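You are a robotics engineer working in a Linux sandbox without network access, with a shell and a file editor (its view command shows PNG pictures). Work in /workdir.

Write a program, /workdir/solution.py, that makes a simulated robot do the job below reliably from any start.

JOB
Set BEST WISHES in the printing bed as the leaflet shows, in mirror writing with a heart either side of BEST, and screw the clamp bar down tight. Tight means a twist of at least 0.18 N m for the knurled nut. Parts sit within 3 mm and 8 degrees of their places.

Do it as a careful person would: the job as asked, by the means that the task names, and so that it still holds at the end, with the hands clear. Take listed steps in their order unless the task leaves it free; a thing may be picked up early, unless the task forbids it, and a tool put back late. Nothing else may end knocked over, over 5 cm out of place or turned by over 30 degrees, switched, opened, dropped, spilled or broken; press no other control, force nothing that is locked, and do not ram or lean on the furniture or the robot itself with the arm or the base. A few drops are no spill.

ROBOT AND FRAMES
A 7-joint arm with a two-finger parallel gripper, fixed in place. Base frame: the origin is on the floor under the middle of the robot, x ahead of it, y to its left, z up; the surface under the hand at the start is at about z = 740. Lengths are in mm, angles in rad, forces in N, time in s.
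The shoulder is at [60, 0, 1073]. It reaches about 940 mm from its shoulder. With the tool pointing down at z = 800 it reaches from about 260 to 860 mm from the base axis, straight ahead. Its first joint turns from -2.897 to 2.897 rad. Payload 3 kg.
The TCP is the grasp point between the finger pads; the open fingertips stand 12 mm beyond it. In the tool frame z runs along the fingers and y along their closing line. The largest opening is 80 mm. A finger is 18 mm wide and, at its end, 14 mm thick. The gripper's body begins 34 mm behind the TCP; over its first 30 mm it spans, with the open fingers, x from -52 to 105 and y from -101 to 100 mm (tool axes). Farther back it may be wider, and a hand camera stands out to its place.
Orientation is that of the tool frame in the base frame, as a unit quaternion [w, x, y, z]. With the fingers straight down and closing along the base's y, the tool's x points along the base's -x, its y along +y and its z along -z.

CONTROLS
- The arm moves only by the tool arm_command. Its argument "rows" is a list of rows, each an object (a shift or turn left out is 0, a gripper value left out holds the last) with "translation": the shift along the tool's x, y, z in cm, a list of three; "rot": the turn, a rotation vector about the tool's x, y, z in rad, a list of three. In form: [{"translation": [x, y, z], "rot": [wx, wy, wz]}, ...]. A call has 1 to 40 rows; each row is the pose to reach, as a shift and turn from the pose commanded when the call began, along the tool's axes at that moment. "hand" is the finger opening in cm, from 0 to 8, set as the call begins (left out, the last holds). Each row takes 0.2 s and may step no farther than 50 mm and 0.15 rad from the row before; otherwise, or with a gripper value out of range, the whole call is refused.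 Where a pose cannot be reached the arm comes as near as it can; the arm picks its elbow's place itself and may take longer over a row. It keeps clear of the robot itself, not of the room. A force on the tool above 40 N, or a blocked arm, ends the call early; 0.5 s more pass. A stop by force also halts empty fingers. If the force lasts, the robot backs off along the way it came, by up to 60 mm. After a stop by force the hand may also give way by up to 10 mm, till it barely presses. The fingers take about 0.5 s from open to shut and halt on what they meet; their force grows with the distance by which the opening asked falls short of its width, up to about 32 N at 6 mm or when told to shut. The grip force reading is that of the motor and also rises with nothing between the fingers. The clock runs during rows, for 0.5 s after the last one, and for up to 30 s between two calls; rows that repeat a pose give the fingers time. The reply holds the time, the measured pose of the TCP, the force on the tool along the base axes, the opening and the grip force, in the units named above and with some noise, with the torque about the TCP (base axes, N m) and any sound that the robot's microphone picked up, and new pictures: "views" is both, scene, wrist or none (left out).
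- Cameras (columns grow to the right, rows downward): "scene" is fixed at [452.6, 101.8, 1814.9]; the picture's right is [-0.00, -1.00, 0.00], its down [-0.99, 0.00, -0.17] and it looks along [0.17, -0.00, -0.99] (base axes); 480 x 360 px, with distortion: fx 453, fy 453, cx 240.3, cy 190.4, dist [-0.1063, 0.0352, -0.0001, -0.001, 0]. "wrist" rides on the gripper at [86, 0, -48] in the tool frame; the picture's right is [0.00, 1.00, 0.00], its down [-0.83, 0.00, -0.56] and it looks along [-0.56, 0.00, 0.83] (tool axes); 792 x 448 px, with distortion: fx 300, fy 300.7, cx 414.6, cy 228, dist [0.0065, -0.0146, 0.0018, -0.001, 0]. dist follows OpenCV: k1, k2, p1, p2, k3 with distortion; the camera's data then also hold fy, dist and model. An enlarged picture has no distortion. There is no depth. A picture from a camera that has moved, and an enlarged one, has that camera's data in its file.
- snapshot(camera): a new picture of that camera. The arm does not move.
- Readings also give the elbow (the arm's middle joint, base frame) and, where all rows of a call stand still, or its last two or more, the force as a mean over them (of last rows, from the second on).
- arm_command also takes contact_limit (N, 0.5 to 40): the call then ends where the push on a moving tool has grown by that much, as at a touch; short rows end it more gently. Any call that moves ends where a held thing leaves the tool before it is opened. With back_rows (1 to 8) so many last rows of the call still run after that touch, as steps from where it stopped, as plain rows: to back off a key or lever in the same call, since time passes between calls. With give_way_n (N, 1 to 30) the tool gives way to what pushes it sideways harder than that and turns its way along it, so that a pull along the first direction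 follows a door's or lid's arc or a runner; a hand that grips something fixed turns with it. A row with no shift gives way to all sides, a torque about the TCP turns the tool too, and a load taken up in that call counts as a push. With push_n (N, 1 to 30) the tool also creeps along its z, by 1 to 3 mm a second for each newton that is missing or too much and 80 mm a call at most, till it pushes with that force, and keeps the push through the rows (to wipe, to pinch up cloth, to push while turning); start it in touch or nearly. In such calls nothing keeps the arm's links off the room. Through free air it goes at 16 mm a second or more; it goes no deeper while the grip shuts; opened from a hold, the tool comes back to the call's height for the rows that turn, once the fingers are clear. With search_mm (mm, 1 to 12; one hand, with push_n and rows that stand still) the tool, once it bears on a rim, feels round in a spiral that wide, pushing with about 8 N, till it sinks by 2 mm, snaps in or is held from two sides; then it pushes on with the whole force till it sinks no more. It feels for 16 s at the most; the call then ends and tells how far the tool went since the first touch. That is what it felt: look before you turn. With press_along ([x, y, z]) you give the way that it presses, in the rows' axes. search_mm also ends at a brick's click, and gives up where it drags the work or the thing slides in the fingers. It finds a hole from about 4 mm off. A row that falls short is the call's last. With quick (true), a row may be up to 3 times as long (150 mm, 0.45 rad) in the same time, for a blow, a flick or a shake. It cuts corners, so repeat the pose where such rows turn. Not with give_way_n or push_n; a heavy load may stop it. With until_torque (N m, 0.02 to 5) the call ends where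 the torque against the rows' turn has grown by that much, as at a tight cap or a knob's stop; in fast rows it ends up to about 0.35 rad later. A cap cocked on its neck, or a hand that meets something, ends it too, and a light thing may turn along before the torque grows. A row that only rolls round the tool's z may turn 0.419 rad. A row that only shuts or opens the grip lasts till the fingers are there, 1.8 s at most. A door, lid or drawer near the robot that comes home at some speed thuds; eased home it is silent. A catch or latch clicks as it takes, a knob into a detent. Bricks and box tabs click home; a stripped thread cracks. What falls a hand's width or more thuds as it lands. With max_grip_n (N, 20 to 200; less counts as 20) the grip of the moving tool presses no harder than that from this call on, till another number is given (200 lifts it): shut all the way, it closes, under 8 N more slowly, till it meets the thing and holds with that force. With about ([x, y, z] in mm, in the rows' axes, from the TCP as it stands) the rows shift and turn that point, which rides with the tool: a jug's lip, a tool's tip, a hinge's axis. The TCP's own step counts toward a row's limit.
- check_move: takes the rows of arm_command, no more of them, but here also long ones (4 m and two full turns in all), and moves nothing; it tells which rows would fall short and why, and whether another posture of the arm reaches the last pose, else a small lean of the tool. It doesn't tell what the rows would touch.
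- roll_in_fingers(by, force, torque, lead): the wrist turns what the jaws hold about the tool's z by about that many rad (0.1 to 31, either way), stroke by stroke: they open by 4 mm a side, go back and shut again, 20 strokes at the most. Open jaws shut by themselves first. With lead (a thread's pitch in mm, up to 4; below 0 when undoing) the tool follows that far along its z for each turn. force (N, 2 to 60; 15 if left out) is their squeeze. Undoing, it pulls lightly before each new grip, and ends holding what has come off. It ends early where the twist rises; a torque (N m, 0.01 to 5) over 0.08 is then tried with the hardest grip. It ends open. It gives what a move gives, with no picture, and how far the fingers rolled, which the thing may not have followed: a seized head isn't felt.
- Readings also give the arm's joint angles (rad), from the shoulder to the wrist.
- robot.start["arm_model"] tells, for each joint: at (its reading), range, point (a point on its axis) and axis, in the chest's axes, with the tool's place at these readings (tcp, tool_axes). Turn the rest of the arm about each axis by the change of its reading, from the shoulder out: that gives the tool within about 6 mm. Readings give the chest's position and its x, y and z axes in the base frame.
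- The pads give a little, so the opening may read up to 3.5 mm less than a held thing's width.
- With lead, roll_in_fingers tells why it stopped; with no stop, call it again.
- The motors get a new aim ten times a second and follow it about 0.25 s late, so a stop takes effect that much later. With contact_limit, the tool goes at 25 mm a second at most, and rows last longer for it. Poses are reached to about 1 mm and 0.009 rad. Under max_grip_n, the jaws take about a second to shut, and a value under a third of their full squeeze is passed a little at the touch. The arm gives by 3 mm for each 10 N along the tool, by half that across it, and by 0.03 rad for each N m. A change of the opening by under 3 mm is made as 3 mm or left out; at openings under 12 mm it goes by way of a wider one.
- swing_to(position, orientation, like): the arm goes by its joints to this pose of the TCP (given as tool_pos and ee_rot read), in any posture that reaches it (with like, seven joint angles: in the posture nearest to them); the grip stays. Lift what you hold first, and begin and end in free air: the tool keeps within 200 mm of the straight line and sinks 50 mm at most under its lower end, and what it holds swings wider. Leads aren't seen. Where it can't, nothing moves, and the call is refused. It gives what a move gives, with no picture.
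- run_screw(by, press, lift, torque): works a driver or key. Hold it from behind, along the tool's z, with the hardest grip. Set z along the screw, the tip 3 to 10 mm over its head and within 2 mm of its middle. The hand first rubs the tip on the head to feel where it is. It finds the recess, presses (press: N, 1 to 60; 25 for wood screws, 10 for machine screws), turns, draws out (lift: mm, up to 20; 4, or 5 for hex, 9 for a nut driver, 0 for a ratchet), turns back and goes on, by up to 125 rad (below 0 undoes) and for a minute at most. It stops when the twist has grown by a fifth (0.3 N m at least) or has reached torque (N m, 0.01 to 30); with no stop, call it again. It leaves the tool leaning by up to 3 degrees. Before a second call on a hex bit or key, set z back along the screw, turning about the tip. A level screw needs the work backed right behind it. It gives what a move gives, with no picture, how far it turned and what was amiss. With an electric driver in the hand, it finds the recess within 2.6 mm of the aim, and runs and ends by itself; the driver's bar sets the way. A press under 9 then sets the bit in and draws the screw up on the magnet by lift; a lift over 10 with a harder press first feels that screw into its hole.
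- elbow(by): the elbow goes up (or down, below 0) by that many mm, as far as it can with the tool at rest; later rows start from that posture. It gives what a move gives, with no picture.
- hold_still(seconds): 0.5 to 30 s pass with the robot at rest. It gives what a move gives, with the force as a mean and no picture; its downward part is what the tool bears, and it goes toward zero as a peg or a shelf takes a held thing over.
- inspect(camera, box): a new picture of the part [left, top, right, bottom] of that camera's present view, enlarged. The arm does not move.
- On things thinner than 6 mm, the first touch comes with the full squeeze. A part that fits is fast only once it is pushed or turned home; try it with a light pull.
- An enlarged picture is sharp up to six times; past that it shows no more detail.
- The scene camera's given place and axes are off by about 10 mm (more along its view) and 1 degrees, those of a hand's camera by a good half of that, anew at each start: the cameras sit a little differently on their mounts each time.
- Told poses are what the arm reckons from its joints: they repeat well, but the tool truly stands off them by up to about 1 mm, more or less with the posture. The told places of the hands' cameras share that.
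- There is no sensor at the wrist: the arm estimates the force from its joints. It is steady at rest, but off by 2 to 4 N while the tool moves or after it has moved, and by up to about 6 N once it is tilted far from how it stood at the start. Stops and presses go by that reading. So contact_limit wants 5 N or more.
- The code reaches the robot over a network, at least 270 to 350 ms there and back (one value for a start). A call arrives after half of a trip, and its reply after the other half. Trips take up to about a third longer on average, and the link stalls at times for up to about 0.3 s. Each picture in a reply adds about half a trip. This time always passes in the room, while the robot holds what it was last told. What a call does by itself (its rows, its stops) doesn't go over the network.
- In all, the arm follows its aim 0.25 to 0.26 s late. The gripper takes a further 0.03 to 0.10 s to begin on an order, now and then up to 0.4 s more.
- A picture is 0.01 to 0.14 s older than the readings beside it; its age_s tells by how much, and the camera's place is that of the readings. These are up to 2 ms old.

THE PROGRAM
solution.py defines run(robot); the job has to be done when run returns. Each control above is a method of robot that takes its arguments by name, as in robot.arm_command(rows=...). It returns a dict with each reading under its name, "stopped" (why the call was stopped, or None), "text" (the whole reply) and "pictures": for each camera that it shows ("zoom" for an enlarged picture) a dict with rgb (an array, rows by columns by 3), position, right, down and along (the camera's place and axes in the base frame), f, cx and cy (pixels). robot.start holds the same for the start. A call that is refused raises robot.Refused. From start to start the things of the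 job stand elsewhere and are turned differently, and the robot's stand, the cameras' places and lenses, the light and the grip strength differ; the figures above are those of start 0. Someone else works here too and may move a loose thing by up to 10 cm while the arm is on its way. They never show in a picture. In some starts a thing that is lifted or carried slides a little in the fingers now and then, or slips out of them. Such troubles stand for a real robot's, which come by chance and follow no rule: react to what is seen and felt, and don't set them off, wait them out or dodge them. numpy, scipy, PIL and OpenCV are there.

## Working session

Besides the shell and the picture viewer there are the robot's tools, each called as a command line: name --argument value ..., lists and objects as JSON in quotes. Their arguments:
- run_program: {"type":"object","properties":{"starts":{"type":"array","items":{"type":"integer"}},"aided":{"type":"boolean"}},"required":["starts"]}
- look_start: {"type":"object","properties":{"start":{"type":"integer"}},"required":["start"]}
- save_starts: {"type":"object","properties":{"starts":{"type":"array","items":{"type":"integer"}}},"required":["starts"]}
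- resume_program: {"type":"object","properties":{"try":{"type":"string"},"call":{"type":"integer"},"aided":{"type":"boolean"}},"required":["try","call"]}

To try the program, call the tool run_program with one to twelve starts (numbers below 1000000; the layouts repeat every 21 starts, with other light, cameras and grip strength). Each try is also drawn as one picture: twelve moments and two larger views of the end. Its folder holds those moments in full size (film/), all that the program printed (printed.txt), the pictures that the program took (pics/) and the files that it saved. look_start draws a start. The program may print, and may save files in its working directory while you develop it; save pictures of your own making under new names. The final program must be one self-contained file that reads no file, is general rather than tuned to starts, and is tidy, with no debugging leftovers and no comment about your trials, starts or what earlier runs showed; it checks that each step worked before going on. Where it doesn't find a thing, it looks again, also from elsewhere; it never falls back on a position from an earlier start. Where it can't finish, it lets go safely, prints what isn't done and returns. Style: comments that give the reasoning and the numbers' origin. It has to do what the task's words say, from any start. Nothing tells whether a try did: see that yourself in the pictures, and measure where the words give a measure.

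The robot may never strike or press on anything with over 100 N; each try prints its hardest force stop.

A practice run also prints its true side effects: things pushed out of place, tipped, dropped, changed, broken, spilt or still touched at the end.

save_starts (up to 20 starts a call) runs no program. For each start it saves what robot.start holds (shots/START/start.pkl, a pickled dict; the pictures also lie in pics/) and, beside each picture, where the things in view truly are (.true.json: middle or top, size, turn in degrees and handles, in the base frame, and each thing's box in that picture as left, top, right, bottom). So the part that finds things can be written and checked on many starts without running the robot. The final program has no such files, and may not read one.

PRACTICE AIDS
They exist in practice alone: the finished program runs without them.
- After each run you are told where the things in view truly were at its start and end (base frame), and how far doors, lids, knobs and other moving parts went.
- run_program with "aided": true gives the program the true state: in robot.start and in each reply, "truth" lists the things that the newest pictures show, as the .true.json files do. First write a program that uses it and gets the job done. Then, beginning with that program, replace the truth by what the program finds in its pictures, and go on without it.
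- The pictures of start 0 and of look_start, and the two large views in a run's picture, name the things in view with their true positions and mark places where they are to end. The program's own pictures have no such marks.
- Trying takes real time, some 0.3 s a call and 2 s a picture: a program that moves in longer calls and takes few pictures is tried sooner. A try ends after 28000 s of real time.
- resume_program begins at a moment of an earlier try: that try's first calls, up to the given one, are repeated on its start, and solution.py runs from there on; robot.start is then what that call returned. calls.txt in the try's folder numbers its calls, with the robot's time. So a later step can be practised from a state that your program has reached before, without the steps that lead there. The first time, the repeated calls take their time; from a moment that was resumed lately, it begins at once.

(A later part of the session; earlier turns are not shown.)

run_program --starts '[0,3,5,7,8,10,12,14,15,16,17,20]' --aided true

```text
start 0: the program ran to its end; ended at 71 s after 34 calls; force stops 0; side effects: none; picture: runs/012_start0/film.png
truly, at the start (base frame, mm): printing bed middle [776.0, 98.0, 763.0], turned -88.0 degrees; heart block middle [806.0, -90.0, 764.0], turned 126.0 degrees; letter b block middle [659.0, 373.0, 764.0], turned -144.0 degrees; letter e block middle [662.0, 219.0, 764.0], turned -52.0 degrees; letter s block middle [587.0, 131.0, 764.0], turned -144.0 degrees; letter t block middle [848.0, -248.0, 764.0], turned 21.0 degrees; heart block middle [786.0, 263.0, 764.0], turned 145.0 degrees; letter w block middle [647.0, 124.0, 764.0], turned 59.0 degrees; letter i block middle [855.0, 353.0, 764.0], turned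 42.0 degrees; letter s block middle [817.0, -42.0, 764.0], turned -81.0 degrees; letter h block middle [763.0, -269.0, 764.0], turned -110.0 degrees; letter e block middle [724.0, 291.0, 764.0], turned 150.0 degrees; letter s block middle [607.0, 55.0, 764.0], turned -70.0 degrees; clamp bar middle [503.0, 280.0, 754.0], turned -70.0 degrees; knurled nut middle [745.0, 468.0, 755.0], turned 46.0 degrees; knurled nut middle [825.0, -140.0, 755.0], turned 35.0 degrees
truly, at the end (base frame, mm): printing bed middle [776.0, 98.0, 763.0], turned -88.0 degrees; heart block middle [806.0, -90.0, 764.0], turned 126.0 degrees; letter b block middle [659.0, 373.0, 764.0], turned -144.0 degrees; letter e block middle [662.0, 219.0, 764.0], turned -52.0 degrees; letter s block middle [587.0, 131.0, 764.0], turned -144.0 degrees; letter t block middle [848.0, -248.0, 764.0], turned 21.0 degrees; heart block middle [786.0, 263.0, 764.0], turned 145.0 degrees; letter w block middle [647.0, 124.0, 764.0], turned 59.0 degrees; letter i block middle [855.0, 353.0, 764.0], turned 42.0 degrees; letter s block middle [817.0, -42.0, 764.0], turned -81.0 degrees; letter h block middle [763.0, -269.0, 764.0], turned -110.0 degrees; letter e block middle [724.0, 291.0, 764.0], turned 150.0 degrees; letter s block middle [607.0, 55.0, 764.0], turned -70.0 degrees; clamp bar middle [503.0, 280.0, 754.0], turned -70.0 degrees; knurled nut middle [745.0, 468.0, 755.0], turned 46.0 degrees; knurled nut middle [825.0, -140.0, 755.0], turned 35.0 degrees
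mat [702.26721191  95.18692017 748.        ] 0.03919560181427

start 3: the program ran to its end; ended at 73 s after 36 calls; force stops 0; side effects: none; picture: runs/012_start3/film.png
truly, at the start (base frame, mm): printing bed middle [715.0, 150.0, 763.0], turned -90.0 degrees; heart block middle [754.0, 15.0, 764.0], turned -107.0 degrees; letter b block middle [610.0, 390.0, 764.0], turned 61.0 degrees; letter e block middle [761.0, 290.0, 764.0], turned 96.0 degrees; letter s block middle [507.0, 179.0, 764.0], turned -70.0 degrees; letter t block middle [846.0, -109.0, 759.0], turned -101.0 degrees; heart block middle [710.0, 301.0, 764.0], turned 21.0 degrees; letter w block middle [542.0, 99.0, 764.0], turned 80.0 degrees; letter i block middle [654.0, 543.0, 764.0], turned -61.0 degrees; letter s block middle [653.0, 9.0, 764.0], turned 153.0 degrees; letter h block middle [762.0, -179.0, 764.0], turned 152.0 degrees; letter e block middle [659.0, 343.0, 764.0], turned -56.0 degrees; letter s block middle [524.0, 131.0, 764.0], turned -84.0 degrees; clamp bar middle [466.0, -63.0, 754.0], turned 111.0 degrees; knurled nut middle [616.0, 466.0, 755.0], turned 23.0 degrees; knurled nut middle [736.0, -236.0, 755.0], turned 48.0 degrees
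truly, at the end (base frame, mm): printing bed middle [715.0, 150.0, 763.0], turned -90.0 degrees; heart block middle [754.0, 15.0, 764.0], turned -107.0 degrees; letter b block middle [610.0, 390.0, 764.0], turned 61.0 degrees; letter e block middle [761.0, 290.0, 764.0], turned 96.0 degrees; letter s block middle [507.0, 179.0, 764.0], turned -70.0 degrees; letter t block middle [846.0, -109.0, 759.0], turned -101.0 degrees; heart block middle [710.0, 301.0, 764.0], turned 21.0 degrees; letter w block middle [542.0, 99.0, 764.0], turned 80.0 degrees; letter i block middle [654.0, 543.0, 764.0], turned -61.0 degrees; letter s block middle [653.0, 9.0, 764.0], turned 153.0 degrees; letter h block middle [762.0, -179.0, 764.0], turned 152.0 degrees; letter e block middle [659.0, 343.0, 764.0], turned -56.0 degrees; letter s block middle [524.0, 131.0, 764.0], turned -84.0 degrees; clamp bar middle [466.0, -63.0, 754.0], turned 111.0 degrees; knurled nut middle [616.0, 466.0, 755.0], turned 23.0 degrees; knurled nut middle [736.0, -236.0, 755.0], turned 48.0 degrees
mat [656. 154. 748.] 0.0

start 5: the program ran to its end; ended at 66 s after 34 calls; force stops 0; side effects: none; picture: runs/012_start5/film.png
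truly, at the start (base frame, mm): printing bed middle [612.0, 541.0, 763.0], turned -45.0 degrees; heart block middle [750.0, 459.0, 764.0], turned -53.0 degrees; letter b block middle [346.0, 689.0, 764.0], turned 19.0 degrees; letter e block middle [476.0, 684.0, 764.0], turned 76.0 degrees; letter s block middle [587.0, 280.0, 764.0], turned -132.0 degrees; letter t block middle [832.0, 235.0, 764.0], turned -72.0 degrees; heart block middle [375.0, 626.0, 764.0], turned -62.0 degrees; letter w block middle [433.0, 427.0, 764.0], turned 172.0 degrees; letter i block middle [450.0, 785.0, 764.0], turned 130.0 degrees; letter s block middle [653.0, 362.0, 764.0], turned -44.0 degrees; letter h block middle [824.0, 298.0, 764.0], turned -126.0 degrees; letter e block middle [460.0, 616.0, 764.0], turned 58.0 degrees; letter s block middle [289.0, 684.0, 764.0], turned -56.0 degrees; clamp bar middle [520.0, 449.0, 756.0], turned -45.0 degrees; knurled nut middle [299.0, 757.0, 755.0], turned -69.0 degrees; knurled nut middle [754.0, 248.0, 755.0], turned 163.0 degrees
truly, at the end (base frame, mm): printing bed middle [612.0, 541.0, 763.0], turned -45.0 degrees; heart block middle [750.0, 459.0, 764.0], turned -53.0 degrees; letter b block middle [346.0, 689.0, 764.0], turned 19.0 degrees; letter e block middle [476.0, 684.0, 764.0], turned 76.0 degrees; letter s block middle [587.0, 280.0, 764.0], turned -132.0 degrees; letter t block middle [832.0, 235.0, 764.0], turned -72.0 degrees; heart block middle [375.0, 626.0, 764.0], turned -62.0 degrees; letter w block middle [433.0, 427.0, 764.0], turned 172.0 degrees; letter i block middle [450.0, 785.0, 764.0], turned 130.0 degrees; letter s block middle [653.0, 362.0, 764.0], turned -44.0 degrees; letter h block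 middle [824.0, 298.0, 764.0], turned -126.0 degrees; letter e block middle [460.0, 616.0, 764.0], turned 58.0 degrees; letter s block middle [289.0, 684.0, 764.0], turned -56.0 degrees; clamp bar middle [520.0, 449.0, 756.0], turned -45.0 degrees; knurled nut middle [299.0, 757.0, 755.0], turned -69.0 degrees; knurled nut middle [754.0, 248.0, 755.0], turned 163.0 degrees
mat [572.13183594 501.98880005 748.        ] 0.7913861479504369

start 7: the program ran to its end; ended at 114 s after 51 calls; force stops 0; side effects: none; picture: runs/012_start7/film.png
truly, at the start (base frame, mm): printing bed middle [628.0, 128.0, 763.0], turned -65.0 degrees; heart block middle [730.0, -62.0, 764.0], turned -134.0 degrees; letter b block middle [714.0, 403.0, 764.0], turned 127.0 degrees; letter e block middle [742.0, 352.0, 764.0], turned -61.0 degrees; letter s block middle [477.0, -57.0, 756.0], turned -2.0 degrees; letter t block middle [659.0, -129.0, 764.0], turned -103.0 degrees; heart block middle [804.0, 267.0, 764.0], turned -2.0 degrees; letter w block middle [373.0, -61.0, 756.0], turned -136.0 degrees; letter i block middle [772.0, 469.0, 764.0], turned -81.0 degrees; letter s block middle [768.0, 0.0, 764.0], turned -143.0 degrees; letter h block middle [733.0, -210.0, 764.0], turned -177.0 degrees; letter e block middle [736.0, 304.0, 764.0], turned 164.0 degrees; letter s block middle [553.0, 459.0, 764.0], turned 140.0 degrees; clamp bar middle [479.0, 341.0, 755.0], turned 83.0 degrees; knurled nut middle [702.0, 548.0, 755.0], turned 173.0 degrees; knurled nut middle [691.0, -216.0, 755.0], turned -55.0 degrees
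truly, at the end (base frame, mm): printing bed middle [628.0, 128.0, 763.0], turned -65.0 degrees; heart block middle [730.0, -62.0, 764.0], turned -134.0 degrees; letter b block middle [714.0, 403.0, 764.0], turned 127.0 degrees; letter e block middle [742.0, 352.0, 764.0], turned -61.0 degrees; letter s block middle [477.0, -57.0, 756.0], turned -2.0 degrees; letter t block middle [659.0, -129.0, 764.0], turned -103.0 degrees; heart block middle [804.0, 267.0, 764.0], turned -2.0 degrees; letter w block middle [373.0, -61.0, 756.0], turned -136.0 degrees; letter i block middle [772.0, 469.0, 764.0], turned -81.0 degrees; letter s block middle [768.0, 0.0, 764.0], turned -143.0 degrees; letter h block middle [733.0, -210.0, 764.0], turned -177.0 degrees; letter e block middle [736.0, 304.0, 764.0], turned 164.0 degrees; letter s block middle [553.0, 459.0, 764.0], turned 140.0 degrees; clamp bar middle [479.0, 341.0, 755.0], turned 83.0 degrees; knurled nut middle [702.0, 548.0, 755.0], turned 173.0 degrees; knurled nut middle [691.0, -216.0, 755.0], turned -55.0 degrees
mat [658. 146. 748.] 0.0
swing 2.200000000000003 [ 0.4 -0.7  0.2] [0.857 0.272 0.023 1.696 0.169 1.325 0.827] [0.87 0.27 0.   1.7  0.18 1.32 0.82]
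swing 2.200000000000003 [0.8 0.  0.2] [-0.429 -0.283 -0.016  2.356 -0.105  1.272 -0.401] [-0.44 -0.28 -0.    2.36 -0.1   1.27 -0.41]
swing 2.0 [ 0.3 -0.1 -0.1] [-0.284 -0.276 -0.021  2.908  0.168  0.562 -2.187] [-0.31 -0.28  0.01  2.91  0.18  0.57 -2.19]
swing 2.0999999999999943 [ 0.4 -1.3 -0.1] [ 0.635 -0.112  0.003  2.55   0.051  0.606 -0.318] [ 0.64 -0.11  0.    2.55  0.05  0.6  -0.32]

start 8: the program ran to its end; ended at 91 s after 44 calls; force stops 0; side effects: none; picture: runs/012_start8/film.png
truly, at the start (base frame, mm): printing bed middle [715.0, 150.0, 763.0], turned -90.0 degrees; heart block middle [792.0, -26.0, 764.0], turned 161.0 degrees; letter b block middle [697.0, 386.0, 764.0], turned -18.0 degrees; letter e block middle [786.0, 295.0, 764.0], turned 7.0 degrees; letter s block middle [447.0, -82.0, 748.0], turned -54.0 degrees; letter t block middle [631.0, -124.0, 764.0], turned 4.0 degrees; heart block middle [746.0, 312.0, 764.0], turned 41.0 degrees; letter w block middle [585.0, -191.0, 764.0], turned -65.0 degrees; letter i block middle [752.0, 452.0, 764.0], turned 59.0 degrees; letter s block middle [796.0, 227.0, 764.0], turned -19.0 degrees; letter h block middle [739.0, -242.0, 764.0], turned -31.0 degrees; letter e block middle [623.0, 287.0, 764.0], turned 33.0 degrees; letter s block middle [537.0, 288.0, 764.0], turned 21.0 degrees; clamp bar middle [468.0, 28.0, 755.0], turned -150.0 degrees; knurled nut middle [614.0, 527.0, 755.0], turned -38.0 degrees; knurled nut middle [687.0, -268.0, 755.0], turned -45.0 degrees
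truly, at the end (base frame, mm): printing bed middle [715.0, 150.0, 763.0], turned -90.0 degrees; heart block middle [792.0, -26.0, 764.0], turned 161.0 degrees; letter b block middle [697.0, 386.0, 764.0], turned -18.0 degrees; letter e block middle [786.0, 295.0, 764.0], turned 7.0 degrees; letter s block middle [447.0, -82.0, 748.0], turned -54.0 degrees; letter t block middle [631.0, -124.0, 764.0], turned 4.0 degrees; heart block middle [746.0, 312.0, 764.0], turned 41.0 degrees; letter w block middle [585.0, -191.0, 764.0], turned -65.0 degrees; letter i block middle [752.0, 452.0, 764.0], turned 59.0 degrees; letter s block middle [796.0, 227.0, 764.0], turned -19.0 degrees; letter h block middle [739.0, -242.0, 764.0], turned -31.0 degrees; letter e block middle [623.0, 287.0, 764.0], turned 33.0 degrees; letter s block middle [537.0, 288.0, 764.0], turned 21.0 degrees; clamp bar middle [468.0, 28.0, 755.0], turned -150.0 degrees; knurled nut middle [614.0, 527.0, 755.0], turned -38.0 degrees; knurled nut middle [687.0, -268.0, 755.0], turned -45.0 degrees
mat [652.         145.99996948 748.        ] 0.0
swing 1.7999999999999972 [-0.   0.   0.1] [ 0.895  0.258 -0.012  1.716  0.182  1.319  0.827] [0.88 0.26 0.   1.72 0.18 1.31 0.83]
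swing 2.200000000000003 [-0.   0.1  0.3] [-0.435 -0.302 -0.014  2.374 -0.11   1.274 -0.41 ] [-0.45 -0.3  -0.    2.37 -0.1   1.27 -0.41]
swing 2.0 [0.3 0.3 0.4] [-0.29  -0.038 -0.009  2.67   0.18   0.562 -2.168] [-0.3  -0.04  0.    2.67  0.18  0.56 -2.17]
swing 2.299999999999997 [-0.3 -0.1  0.1] [ 2.930e-01 -1.950e-01  1.200e-02  2.225e+00 -2.000e-03  1.110e+00
  3.040e-01] [ 0.3  -0.2  -0.    2.23 -0.    1.11  0.31]

start 10: the program ran to its end; ended at 111 s after 49 calls; force stops 0; side effects: none; picture: runs/012_start10/film.png
truly, at the start (base frame, mm): printing bed middle [711.0, 145.0, 763.0], turned -112.0 degrees; heart block middle [793.0, -27.0, 764.0], turned 33.0 degrees; letter b block middle [731.0, 454.0, 764.0], turned -84.0 degrees; letter e block middle [758.0, 300.0, 764.0], turned -122.0 degrees; letter s block middle [534.0, 7.0, 764.0], turned -125.0 degrees; letter t block middle [765.0, -200.0, 764.0], turned -19.0 degrees; heart block middle [635.0, 290.0, 764.0], turned -87.0 degrees; letter w block middle [474.0, -5.0, 759.0], turned -102.0 degrees; letter i block middle [673.0, 340.0, 764.0], turned 62.0 degrees; letter s block middle [696.0, -57.0, 764.0], turned 177.0 degrees; letter h block middle [613.0, -173.0, 764.0], turned 61.0 degrees; letter e block middle [675.0, 294.0, 764.0], turned 12.0 degrees; letter s block middle [476.0, 120.0, 756.0], turned 175.0 degrees; clamp bar middle [495.0, 325.0, 756.0], turned -76.0 degrees; knurled nut middle [738.0, 497.0, 755.0], turned -86.0 degrees; knurled nut middle [819.0, -197.0, 755.0], turned -115.0 degrees
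truly, at the end (base frame, mm): printing bed middle [711.0, 145.0, 763.0], turned -112.0 degrees; heart block middle [793.0, -27.0, 764.0], turned 33.0 degrees; letter b block middle [731.0, 454.0, 764.0], turned -84.0 degrees; letter e block middle [758.0, 300.0, 764.0], turned -122.0 degrees; letter s block middle [534.0, 7.0, 764.0], turned -125.0 degrees; letter t block middle [765.0, -200.0, 764.0], turned -19.0 degrees; heart block middle [635.0, 290.0, 764.0], turned -87.0 degrees; letter w block middle [474.0, -5.0, 759.0], turned -102.0 degrees; letter i block middle [673.0, 340.0, 764.0], turned 62.0 degrees; letter s block middle [696.0, -57.0, 764.0], turned 177.0 degrees; letter h block middle [613.0, -173.0, 764.0], turned 61.0 degrees; letter e block middle [675.0, 294.0, 764.0], turned 12.0 degrees; letter s block middle [476.0, 120.0, 756.0], turned 175.0 degrees; clamp bar middle [495.0, 325.0, 756.0], turned -76.0 degrees; knurled nut middle [738.0, 497.0, 755.0], turned -86.0 degrees; knurled nut middle [819.0, -197.0, 755.0], turned -115.0 degrees
mat [651.0859375  101.56838989 748.        ] -0.00812983185968489
swing 2.1999999999999957 [ 0.1 -0.2 -0.1] [0.831 0.161 0.007 1.85  0.178 1.288 0.784] [0.83 0.16 0.   1.85 0.18 1.29 0.78]
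swing 2.3999999999999986 [-0.  -0.2  0.2] [-5.380e-01 -2.510e-01 -2.000e-03  2.327e+00 -1.200e-01  1.258e+00
 -4.870e-01] [-0.54 -0.25 -0.    2.32 -0.12  1.26 -0.48]

start 12: the program ran to its end; ended at 83 s after 40 calls; force stops 0; side effects: none; picture: runs/012_start12/film.png
truly, at the start (base frame, mm): printing bed middle [802.0, 136.0, 763.0], turned 89.0 degrees; heart block middle [768.0, -9.0, 764.0], turned -11.0 degrees; letter b block middle [683.0, 384.0, 764.0], turned 158.0 degrees; letter e block middle [746.0, 318.0, 764.0], turned 81.0 degrees; letter s block middle [646.0, -165.0, 764.0], turned 173.0 degrees; letter t block middle [822.0, -188.0, 764.0], turned 75.0 degrees; heart block middle [658.0, 258.0, 764.0], turned 109.0 degrees; letter w block middle [508.0, -127.0, 748.0], turned 96.0 degrees; letter i block middle [779.0, 486.0, 764.0], turned 48.0 degrees; letter s block middle [722.0, 22.0, 764.0], turned -18.0 degrees; letter h block middle [813.0, -285.0, 764.0], turned 78.0 degrees; letter e block middle [683.0, 111.0, 764.0], turned -3.0 degrees; letter s block middle [582.0, 445.0, 764.0], turned -104.0 degrees; clamp bar middle [558.0, 88.0, 756.0], turned -99.0 degrees; knurled nut middle [690.0, 441.0, 755.0], turned -26.0 degrees; knurled nut middle [684.0, -179.0, 755.0], turned 100.0 degrees
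truly, at the end (base frame, mm): printing bed middle [802.0, 136.0, 763.0], turned 89.0 degrees; heart block middle [768.0, -9.0, 764.0], turned -11.0 degrees; letter b block middle [683.0, 384.0, 764.0], turned 158.0 degrees; letter e block middle [746.0, 318.0, 764.0], turned 81.0 degrees; letter s block middle [646.0, -165.0, 764.0], turned 173.0 degrees; letter t block middle [822.0, -188.0, 764.0], turned 75.0 degrees; heart block middle [658.0, 258.0, 764.0], turned 109.0 degrees; letter w block middle [508.0, -127.0, 748.0], turned 96.0 degrees; letter i block middle [779.0, 486.0, 764.0], turned 48.0 degrees; letter s block middle [722.0, 22.0, 764.0], turned -18.0 degrees; letter h block middle [813.0, -285.0, 764.0], turned 78.0 degrees; letter e block middle [683.0, 111.0, 764.0], turned -3.0 degrees; letter s block middle [582.0, 445.0, 764.0], turned -104.0 degrees; clamp bar middle [558.0, 88.0, 756.0], turned -99.0 degrees; knurled nut middle [690.0, 441.0, 755.0], turned -26.0 degrees; knurled nut middle [684.0, -179.0, 755.0], turned 100.0 degrees
mat [699.9675293  103.43292236 748.        ] -0.007092131140935516

start 14: the program ran to its end; ended at 74 s after 34 calls; force stops 0; side effects: none; picture: runs/012_start14/film.png
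truly, at the start (base frame, mm): printing bed middle [715.0, 50.0, 763.0], turned -90.0 degrees; heart block middle [803.0, 81.0, 764.0], turned -177.0 degrees; letter b block middle [716.0, 390.0, 764.0], turned -76.0 degrees; letter e block middle [700.0, 254.0, 764.0], turned 84.0 degrees; letter s block middle [497.0, -185.0, 764.0], turned -108.0 degrees; letter t block middle [652.0, -360.0, 764.0], turned 74.0 degrees; heart block middle [799.0, 172.0, 764.0], turned 22.0 degrees; letter w block middle [502.0, -258.0, 764.0], turned 114.0 degrees; letter i block middle [760.0, 382.0, 764.0], turned -111.0 degrees; letter s block middle [611.0, -63.0, 764.0], turned -166.0 degrees; letter h block middle [807.0, -277.0, 764.0], turned 147.0 degrees; letter e block middle [641.0, 204.0, 764.0], turned 73.0 degrees; letter s block middle [561.0, 402.0, 764.0], turned -65.0 degrees; clamp bar middle [483.0, 109.0, 755.0], turned -89.0 degrees; knurled nut middle [690.0, 463.0, 755.0], turned -96.0 degrees; knurled nut middle [708.0, -253.0, 755.0], turned -36.0 degrees
truly, at the end (base frame, mm): printing bed middle [715.0, 50.0, 763.0], turned -90.0 degrees; heart block middle [803.0, 81.0, 764.0], turned -177.0 degrees; letter b block middle [716.0, 390.0, 764.0], turned -76.0 degrees; letter e block middle [700.0, 254.0, 764.0], turned 84.0 degrees; letter s block middle [497.0, -185.0, 764.0], turned -108.0 degrees; letter t block middle [652.0, -360.0, 764.0], turned 74.0 degrees; heart block middle [799.0, 172.0, 764.0], turned 22.0 degrees; letter w block middle [502.0, -258.0, 764.0], turned 114.0 degrees; letter i block middle [760.0, 382.0, 764.0], turned -111.0 degrees; letter s block middle [611.0, -63.0, 764.0], turned -166.0 degrees; letter h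 block middle [807.0, -277.0, 764.0], turned 147.0 degrees; letter e block middle [641.0, 204.0, 764.0], turned 73.0 degrees; letter s block middle [561.0, 402.0, 764.0], turned -65.0 degrees; clamp bar middle [483.0, 109.0, 755.0], turned -89.0 degrees; knurled nut middle [690.0, 463.0, 755.0], turned -96.0 degrees; knurled nut middle [708.0, -253.0, 755.0], turned -36.0 degrees
mat [664.  54. 748.] 0.0

start 15: the program ran to its end; ended at 84 s after 40 calls; force stops 0; side effects: none; picture: runs/012_start15/film.png
truly, at the start (base frame, mm): printing bed middle [768.0, 101.0, 763.0], turned -88.0 degrees; heart block middle [679.0, -43.0, 764.0], turned -75.0 degrees; letter b block middle [673.0, 379.0, 764.0], turned -165.0 degrees; letter e block middle [729.0, 331.0, 764.0], turned 123.0 degrees; letter s block middle [534.0, -143.0, 759.0], turned -63.0 degrees; letter t block middle [862.0, -199.0, 764.0], turned -83.0 degrees; heart block middle [657.0, 272.0, 764.0], turned -39.0 degrees; letter w block middle [610.0, -231.0, 764.0], turned 11.0 degrees; letter i block middle [736.0, 379.0, 764.0], turned 34.0 degrees; letter s block middle [858.0, -81.0, 764.0], turned 172.0 degrees; letter h block middle [789.0, -260.0, 764.0], turned 180.0 degrees; letter e block middle [848.0, 143.0, 764.0], turned 15.0 degrees; letter s block middle [655.0, 99.0, 764.0], turned -167.0 degrees; clamp bar middle [532.0, 71.0, 754.0], turned 84.0 degrees; knurled nut middle [741.0, 488.0, 755.0], turned -20.0 degrees; knurled nut middle [710.0, -254.0, 755.0], turned -13.0 degrees
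truly, at the end (base frame, mm): printing bed middle [768.0, 101.0, 763.0], turned -88.0 degrees; heart block middle [679.0, -43.0, 764.0], turned -75.0 degrees; letter b block middle [673.0, 379.0, 764.0], turned -165.0 degrees; letter e block middle [729.0, 331.0, 764.0], turned 123.0 degrees; letter s block middle [534.0, -143.0, 759.0], turned -63.0 degrees; letter t block middle [862.0, -199.0, 764.0], turned -83.0 degrees; heart block middle [657.0, 272.0, 764.0], turned -39.0 degrees; letter w block middle [610.0, -231.0, 764.0], turned 11.0 degrees; letter i block middle [736.0, 379.0, 764.0], turned 34.0 degrees; letter s block middle [858.0, -81.0, 764.0], turned 172.0 degrees; letter h block middle [789.0, -260.0, 764.0], turned 180.0 degrees; letter e block middle [848.0, 143.0, 764.0], turned 15.0 degrees; letter s block middle [655.0, 99.0, 764.0], turned -167.0 degrees; clamp bar middle [532.0, 71.0, 754.0], turned 84.0 degrees; knurled nut middle [741.0, 488.0, 755.0], turned -20.0 degrees; knurled nut middle [710.0, -254.0, 755.0], turned -13.0 degrees
mat [700.76281738 107.86743164 748.        ] 0.025311049184762967

start 16: the program ran to its end; ended at 85 s after 41 calls; force stops 0; side effects: none; picture: runs/012_start16/film.png
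truly, at the start (base frame, mm): printing bed middle [712.0, 51.0, 763.0], turned -89.0 degrees; heart block middle [612.0, -107.0, 764.0], turned 81.0 degrees; letter b block middle [694.0, 441.0, 764.0], turned 157.0 degrees; letter e block middle [792.0, 201.0, 764.0], turned -98.0 degrees; letter s block middle [556.0, -285.0, 764.0], turned 175.0 degrees; letter t block middle [695.0, -241.0, 764.0], turned -159.0 degrees; heart block middle [638.0, 15.0, 764.0], turned 2.0 degrees; letter w block middle [472.0, 158.0, 759.0], turned 102.0 degrees; letter i block middle [651.0, 404.0, 764.0], turned 99.0 degrees; letter s block middle [730.0, -123.0, 764.0], turned 160.0 degrees; letter h block middle [803.0, -296.0, 764.0], turned -20.0 degrees; letter e block middle [629.0, 200.0, 764.0], turned 126.0 degrees; letter s block middle [498.0, 274.0, 764.0], turned -63.0 degrees; clamp bar middle [477.0, 22.0, 756.0], turned -15.0 degrees; knurled nut middle [786.0, 344.0, 755.0], turned 74.0 degrees; knurled nut middle [742.0, -257.0, 755.0], turned -57.0 degrees
truly, at the end (base frame, mm): printing bed middle [712.0, 51.0, 763.0], turned -89.0 degrees; heart block middle [612.0, -107.0, 764.0], turned 81.0 degrees; letter b block middle [694.0, 441.0, 764.0], turned 157.0 degrees; letter e block middle [792.0, 201.0, 764.0], turned -98.0 degrees; letter s block middle [556.0, -285.0, 764.0], turned 175.0 degrees; letter t block middle [695.0, -241.0, 764.0], turned -159.0 degrees; heart block middle [638.0, 15.0, 764.0], turned 2.0 degrees; letter w block middle [472.0, 158.0, 759.0], turned 102.0 degrees; letter i block middle [651.0, 404.0, 764.0], turned 99.0 degrees; letter s block middle [730.0, -123.0, 764.0], turned 160.0 degrees; letter h block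 middle [803.0, -296.0, 764.0], turned -20.0 degrees; letter e block middle [629.0, 200.0, 764.0], turned 126.0 degrees; letter s block middle [498.0, 274.0, 764.0], turned -63.0 degrees; clamp bar middle [477.0, 22.0, 756.0], turned -15.0 degrees; knurled nut middle [786.0, 344.0, 755.0], turned 74.0 degrees; knurled nut middle [742.0, -257.0, 755.0], turned -57.0 degrees
mat [644.          39.99993896 748.        ] 0.0
swing 1.8999999999999986 [-0.2  0.  -0.3] [1.920e-01 2.000e-03 5.830e-01 2.053e+00 1.660e-01 1.248e+00 7.160e-01] [0.77 0.01 0.   2.05 0.17 1.26 0.71]

start 17: the program ran to its end; ended at 90 s after 42 calls; force stops 0; side effects: none; picture: runs/012_start17/film.png
truly, at the start (base frame, mm): printing bed middle [715.0, 150.0, 763.0], turned -90.0 degrees; heart block middle [698.0, -63.0, 764.0], turned 69.0 degrees; letter b block middle [775.0, 462.0, 764.0], turned 93.0 degrees; letter e block middle [713.0, 382.0, 764.0], turned -13.0 degrees; letter s block middle [499.0, 182.0, 764.0], turned 33.0 degrees; letter t block middle [644.0, -111.0, 764.0], turned -10.0 degrees; heart block middle [635.0, 286.0, 764.0], turned 22.0 degrees; letter w block middle [497.0, 76.0, 764.0], turned 70.0 degrees; letter i block middle [731.0, 453.0, 764.0], turned 30.0 degrees; letter s block middle [708.0, 6.0, 764.0], turned 166.0 degrees; letter h block middle [812.0, -152.0, 764.0], turned -142.0 degrees; letter e block middle [737.0, 312.0, 764.0], turned -11.0 degrees; letter s block middle [463.0, 462.0, 748.0], turned -173.0 degrees; clamp bar middle [585.0, 150.0, 756.0], turned -90.0 degrees; knurled nut middle [745.0, 544.0, 755.0], turned -24.0 degrees; knurled nut middle [734.0, -224.0, 755.0], turned 88.0 degrees
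truly, at the end (base frame, mm): printing bed middle [715.0, 150.0, 763.0], turned -90.0 degrees; heart block middle [698.0, -63.0, 764.0], turned 69.0 degrees; letter b block middle [775.0, 462.0, 764.0], turned 93.0 degrees; letter e block middle [713.0, 382.0, 764.0], turned -13.0 degrees; letter s block middle [499.0, 182.0, 764.0], turned 33.0 degrees; letter t block middle [644.0, -111.0, 764.0], turned -10.0 degrees; heart block middle [635.0, 286.0, 764.0], turned 22.0 degrees; letter w block middle [497.0, 76.0, 764.0], turned 70.0 degrees; letter i block middle [731.0, 453.0, 764.0], turned 30.0 degrees; letter s block middle [708.0, 6.0, 764.0], turned 166.0 degrees; letter h block middle [812.0, -152.0, 764.0], turned -142.0 degrees; letter e block middle [737.0, 312.0, 764.0], turned -11.0 degrees; letter s block middle [463.0, 462.0, 748.0], turned -173.0 degrees; clamp bar middle [585.0, 150.0, 756.0], turned -90.0 degrees; knurled nut middle [745.0, 544.0, 755.0], turned -24.0 degrees; knurled nut middle [734.0, -224.0, 755.0], turned 88.0 degrees
mat [660. 162. 748.] 0.0
swing 2.1000000000000014 [-0.3 -0.   0.1] [ 0.084  0.431  0.003  1.798  0.194  0.901 -1.536] [ 0.08  0.43  0.01  1.8   0.19  0.9  -1.53]
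swing 1.8999999999999915 [-0.4 -0.1 -0.1] [ 0.74   0.469  0.049  1.915  0.113  0.796 -1.983] [ 0.78  0.47  0.    1.91  0.13  0.8  -2.  ]

start 20: the program ran to its end; ended at 76 s after 39 calls; force stops 0; side effects: none; picture: runs/012_start20/film.png
truly, at the start (base frame, mm): printing bed middle [690.0, 90.0, 763.0], turned 71.0 degrees; heart block middle [650.0, -67.0, 764.0], turned 147.0 degrees; letter b block middle [613.0, 475.0, 764.0], turned -23.0 degrees; letter e block middle [632.0, 327.0, 764.0], turned -6.0 degrees; letter s block middle [523.0, 33.0, 764.0], turned -124.0 degrees; letter t block middle [617.0, -175.0, 764.0], turned 161.0 degrees; heart block middle [738.0, 254.0, 764.0], turned 159.0 degrees; letter w block middle [544.0, -237.0, 764.0], turned 61.0 degrees; letter i block middle [706.0, 422.0, 764.0], turned 137.0 degrees; letter s block middle [750.0, -86.0, 764.0], turned -91.0 degrees; letter h block middle [845.0, -124.0, 748.0], turned 101.0 degrees; letter e block middle [771.0, 313.0, 764.0], turned -38.0 degrees; letter s block middle [532.0, 404.0, 764.0], turned -21.0 degrees; clamp bar middle [498.0, 149.0, 756.0], turned -135.0 degrees; knurled nut middle [727.0, 463.0, 755.0], turned 1.0 degrees; knurled nut middle [747.0, -254.0, 755.0], turned -55.0 degrees
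truly, at the end (base frame, mm): printing bed middle [690.0, 90.0, 763.0], turned 71.0 degrees; heart block middle [650.0, -67.0, 764.0], turned 147.0 degrees; letter b block middle [613.0, 475.0, 764.0], turned -23.0 degrees; letter e block middle [632.0, 327.0, 764.0], turned -6.0 degrees; letter s block middle [523.0, 33.0, 764.0], turned -124.0 degrees; letter t block middle [617.0, -175.0, 764.0], turned 161.0 degrees; heart block middle [738.0, 254.0, 764.0], turned 159.0 degrees; letter w block middle [544.0, -237.0, 764.0], turned 61.0 degrees; letter i block middle [706.0, 422.0, 764.0], turned 137.0 degrees; letter s block middle [750.0, -86.0, 764.0], turned -91.0 degrees; letter h block middle [845.0, -124.0, 748.0], turned 101.0 degrees; letter e block middle [771.0, 313.0, 764.0], turned -38.0 degrees; letter s block middle [532.0, 404.0, 764.0], turned -21.0 degrees; clamp bar middle [498.0, 149.0, 756.0], turned -135.0 degrees; knurled nut middle [727.0, 463.0, 755.0], turned 1.0 degrees; knurled nut middle [747.0, -254.0, 755.0], turned -55.0 degrees
mat [632.22094727 103.00256348 748.        ] 0.01162738316552927
swing 2.0 [-0.3  0.  -0.2] [0.826 0.105 0.045 1.923 0.173 1.269 0.796] [0.87 0.1  0.   1.92 0.18 1.27 0.79]
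swing 2.299999999999997 [ 0.2 -0.1  0.4] [-0.541 -0.276 -0.017  2.351 -0.129  1.26  -0.517] [-0.56 -0.28 -0.    2.35 -0.13  1.26 -0.52]
swing 2.1000000000000085 [ 0.   0.1 -0. ] [ 0.216 -0.288  0.009  2.32   0.     1.108  0.211] [ 0.23 -0.29 -0.    2.32 -0.    1.11  0.21]
```

```bash
cd /workdir && ls -la . src tmp runs | head -120
```

```text
.:
total 60
drwxr-xr-x  8 agent agent  4096 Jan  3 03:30 .
drwxr-xr-x 22 root  root   4096 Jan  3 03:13 ..
-rw-r--r--  1 agent agent  2305 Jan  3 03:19 lib0.py
drwxr-xr-x  2 agent agent  4096 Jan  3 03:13 pics
drwxr-xr-x 23 agent agent  4096 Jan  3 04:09 runs
drwxr-xr-x 25 agent agent  4096 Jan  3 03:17 shots
-rw-r--r--  1 agent agent 19285 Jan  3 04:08 solution.py
drwxr-xr-x  2 agent agent  4096 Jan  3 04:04 src
drwxr-xr-x  3 agent agent  4096 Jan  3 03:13 start0
drwxr-xr-x  2 agent agent  4096 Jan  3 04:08 tmp

runs:
total 92
drwxr-xr-x 23 agent agent 4096 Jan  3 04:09 .
drwxr-xr-x  8 agent agent 4096 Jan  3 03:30 ..
drwxr-xr-x  3 agent agent 4096 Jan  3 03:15 002_start1
drwxr-xr-x  4 agent agent 4096 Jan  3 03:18 004_start0
drwxr-xr-x  3 agent agent 4096 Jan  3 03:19 005_start20
drwxr-xr-x  4 agent agent 4096 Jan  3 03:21 006_start0
drwxr-xr-x  4 agent agent 4096 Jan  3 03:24 007_start0
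drwxr-xr-x  4 agent agent 4096 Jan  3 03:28 008_start0
drwxr-xr-x  4 agent agent 4096 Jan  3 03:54 009_start0
drwxr-xr-x  4 agent agent 4096 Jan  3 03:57 010_start21
drwxr-xr-x  4 agent agent 4096 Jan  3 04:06 011_start4
drwxr-xr-x  4 agent agent 4096 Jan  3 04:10 012_start0
drwxr-xr-x  4 agent agent 4096 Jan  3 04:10 012_start10
drwxr-xr-x  4 agent agent 4096 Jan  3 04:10 012_start12
drwxr-xr-x  4 agent agent 4096 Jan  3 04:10 012_start14
drwxr-xr-x  4 agent agent 4096 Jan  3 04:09 012_start15
drwxr-xr-x  4 agent agent 4096 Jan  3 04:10 012_start16
drwxr-xr-x  4 agent agent 4096 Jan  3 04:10 012_start17
drwxr-xr-x  4 agent agent 4096 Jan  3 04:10 012_start20
drwxr-xr-x  4 agent agent 4096 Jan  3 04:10 012_start3
drwxr-xr-x  4 agent agent 4096 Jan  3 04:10 012_start5
drwxr-xr-x  4 agent agent 4096 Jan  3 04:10 012_start7
drwxr-xr-x  4 agent agent 4096 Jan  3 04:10 012_start8

src:
total 28
drwxr-xr-x 2 agent agent 4096 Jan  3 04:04 .
drwxr-xr-x 8 agent agent 4096 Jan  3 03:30 ..
-rw-r--r-- 1 agent agent 6914 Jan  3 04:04 a_geom.py
-rw-r--r-- 1 agent agent 8282 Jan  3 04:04 d_arm.py

tmp:
total 4148
drwxr-xr-x 2 agent agent    4096 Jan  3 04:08 .
drwxr-xr-x 8 agent agent    4096 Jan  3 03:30 ..
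-rw-r--r-- 1 agent agent 2704006 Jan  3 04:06 a.png
-rw-r--r-- 1 agent agent 1482812 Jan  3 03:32 b.png
-rw-r--r-- 1 agent agent     699 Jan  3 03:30 bed.pkl
-rw-r--r-- 1 agent agent    4089 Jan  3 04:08 collect.py
-rw-r--r-- 1 agent agent    1294 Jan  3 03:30 fitbed.py
-rw-r--r-- 1 agent agent    1487 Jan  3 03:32 fitbed2.py
-rw-r--r-- 1 agent agent    2020 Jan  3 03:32 fitrest.py
-rw-r--r-- 1 agent agent     998 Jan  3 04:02 hand.py
-rw-r--r-- 1 agent agent    1350 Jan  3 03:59 kin.py
-rw-r--r-- 1 agent agent    1375 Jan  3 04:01 mat.py
-rw-r--r-- 1 agent agent     457 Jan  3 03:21 mont.py
-rw-r--r-- 1 agent agent     665 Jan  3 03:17 tr.py
-rw-r--r-- 1 agent agent    3577 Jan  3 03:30 v0.py
```

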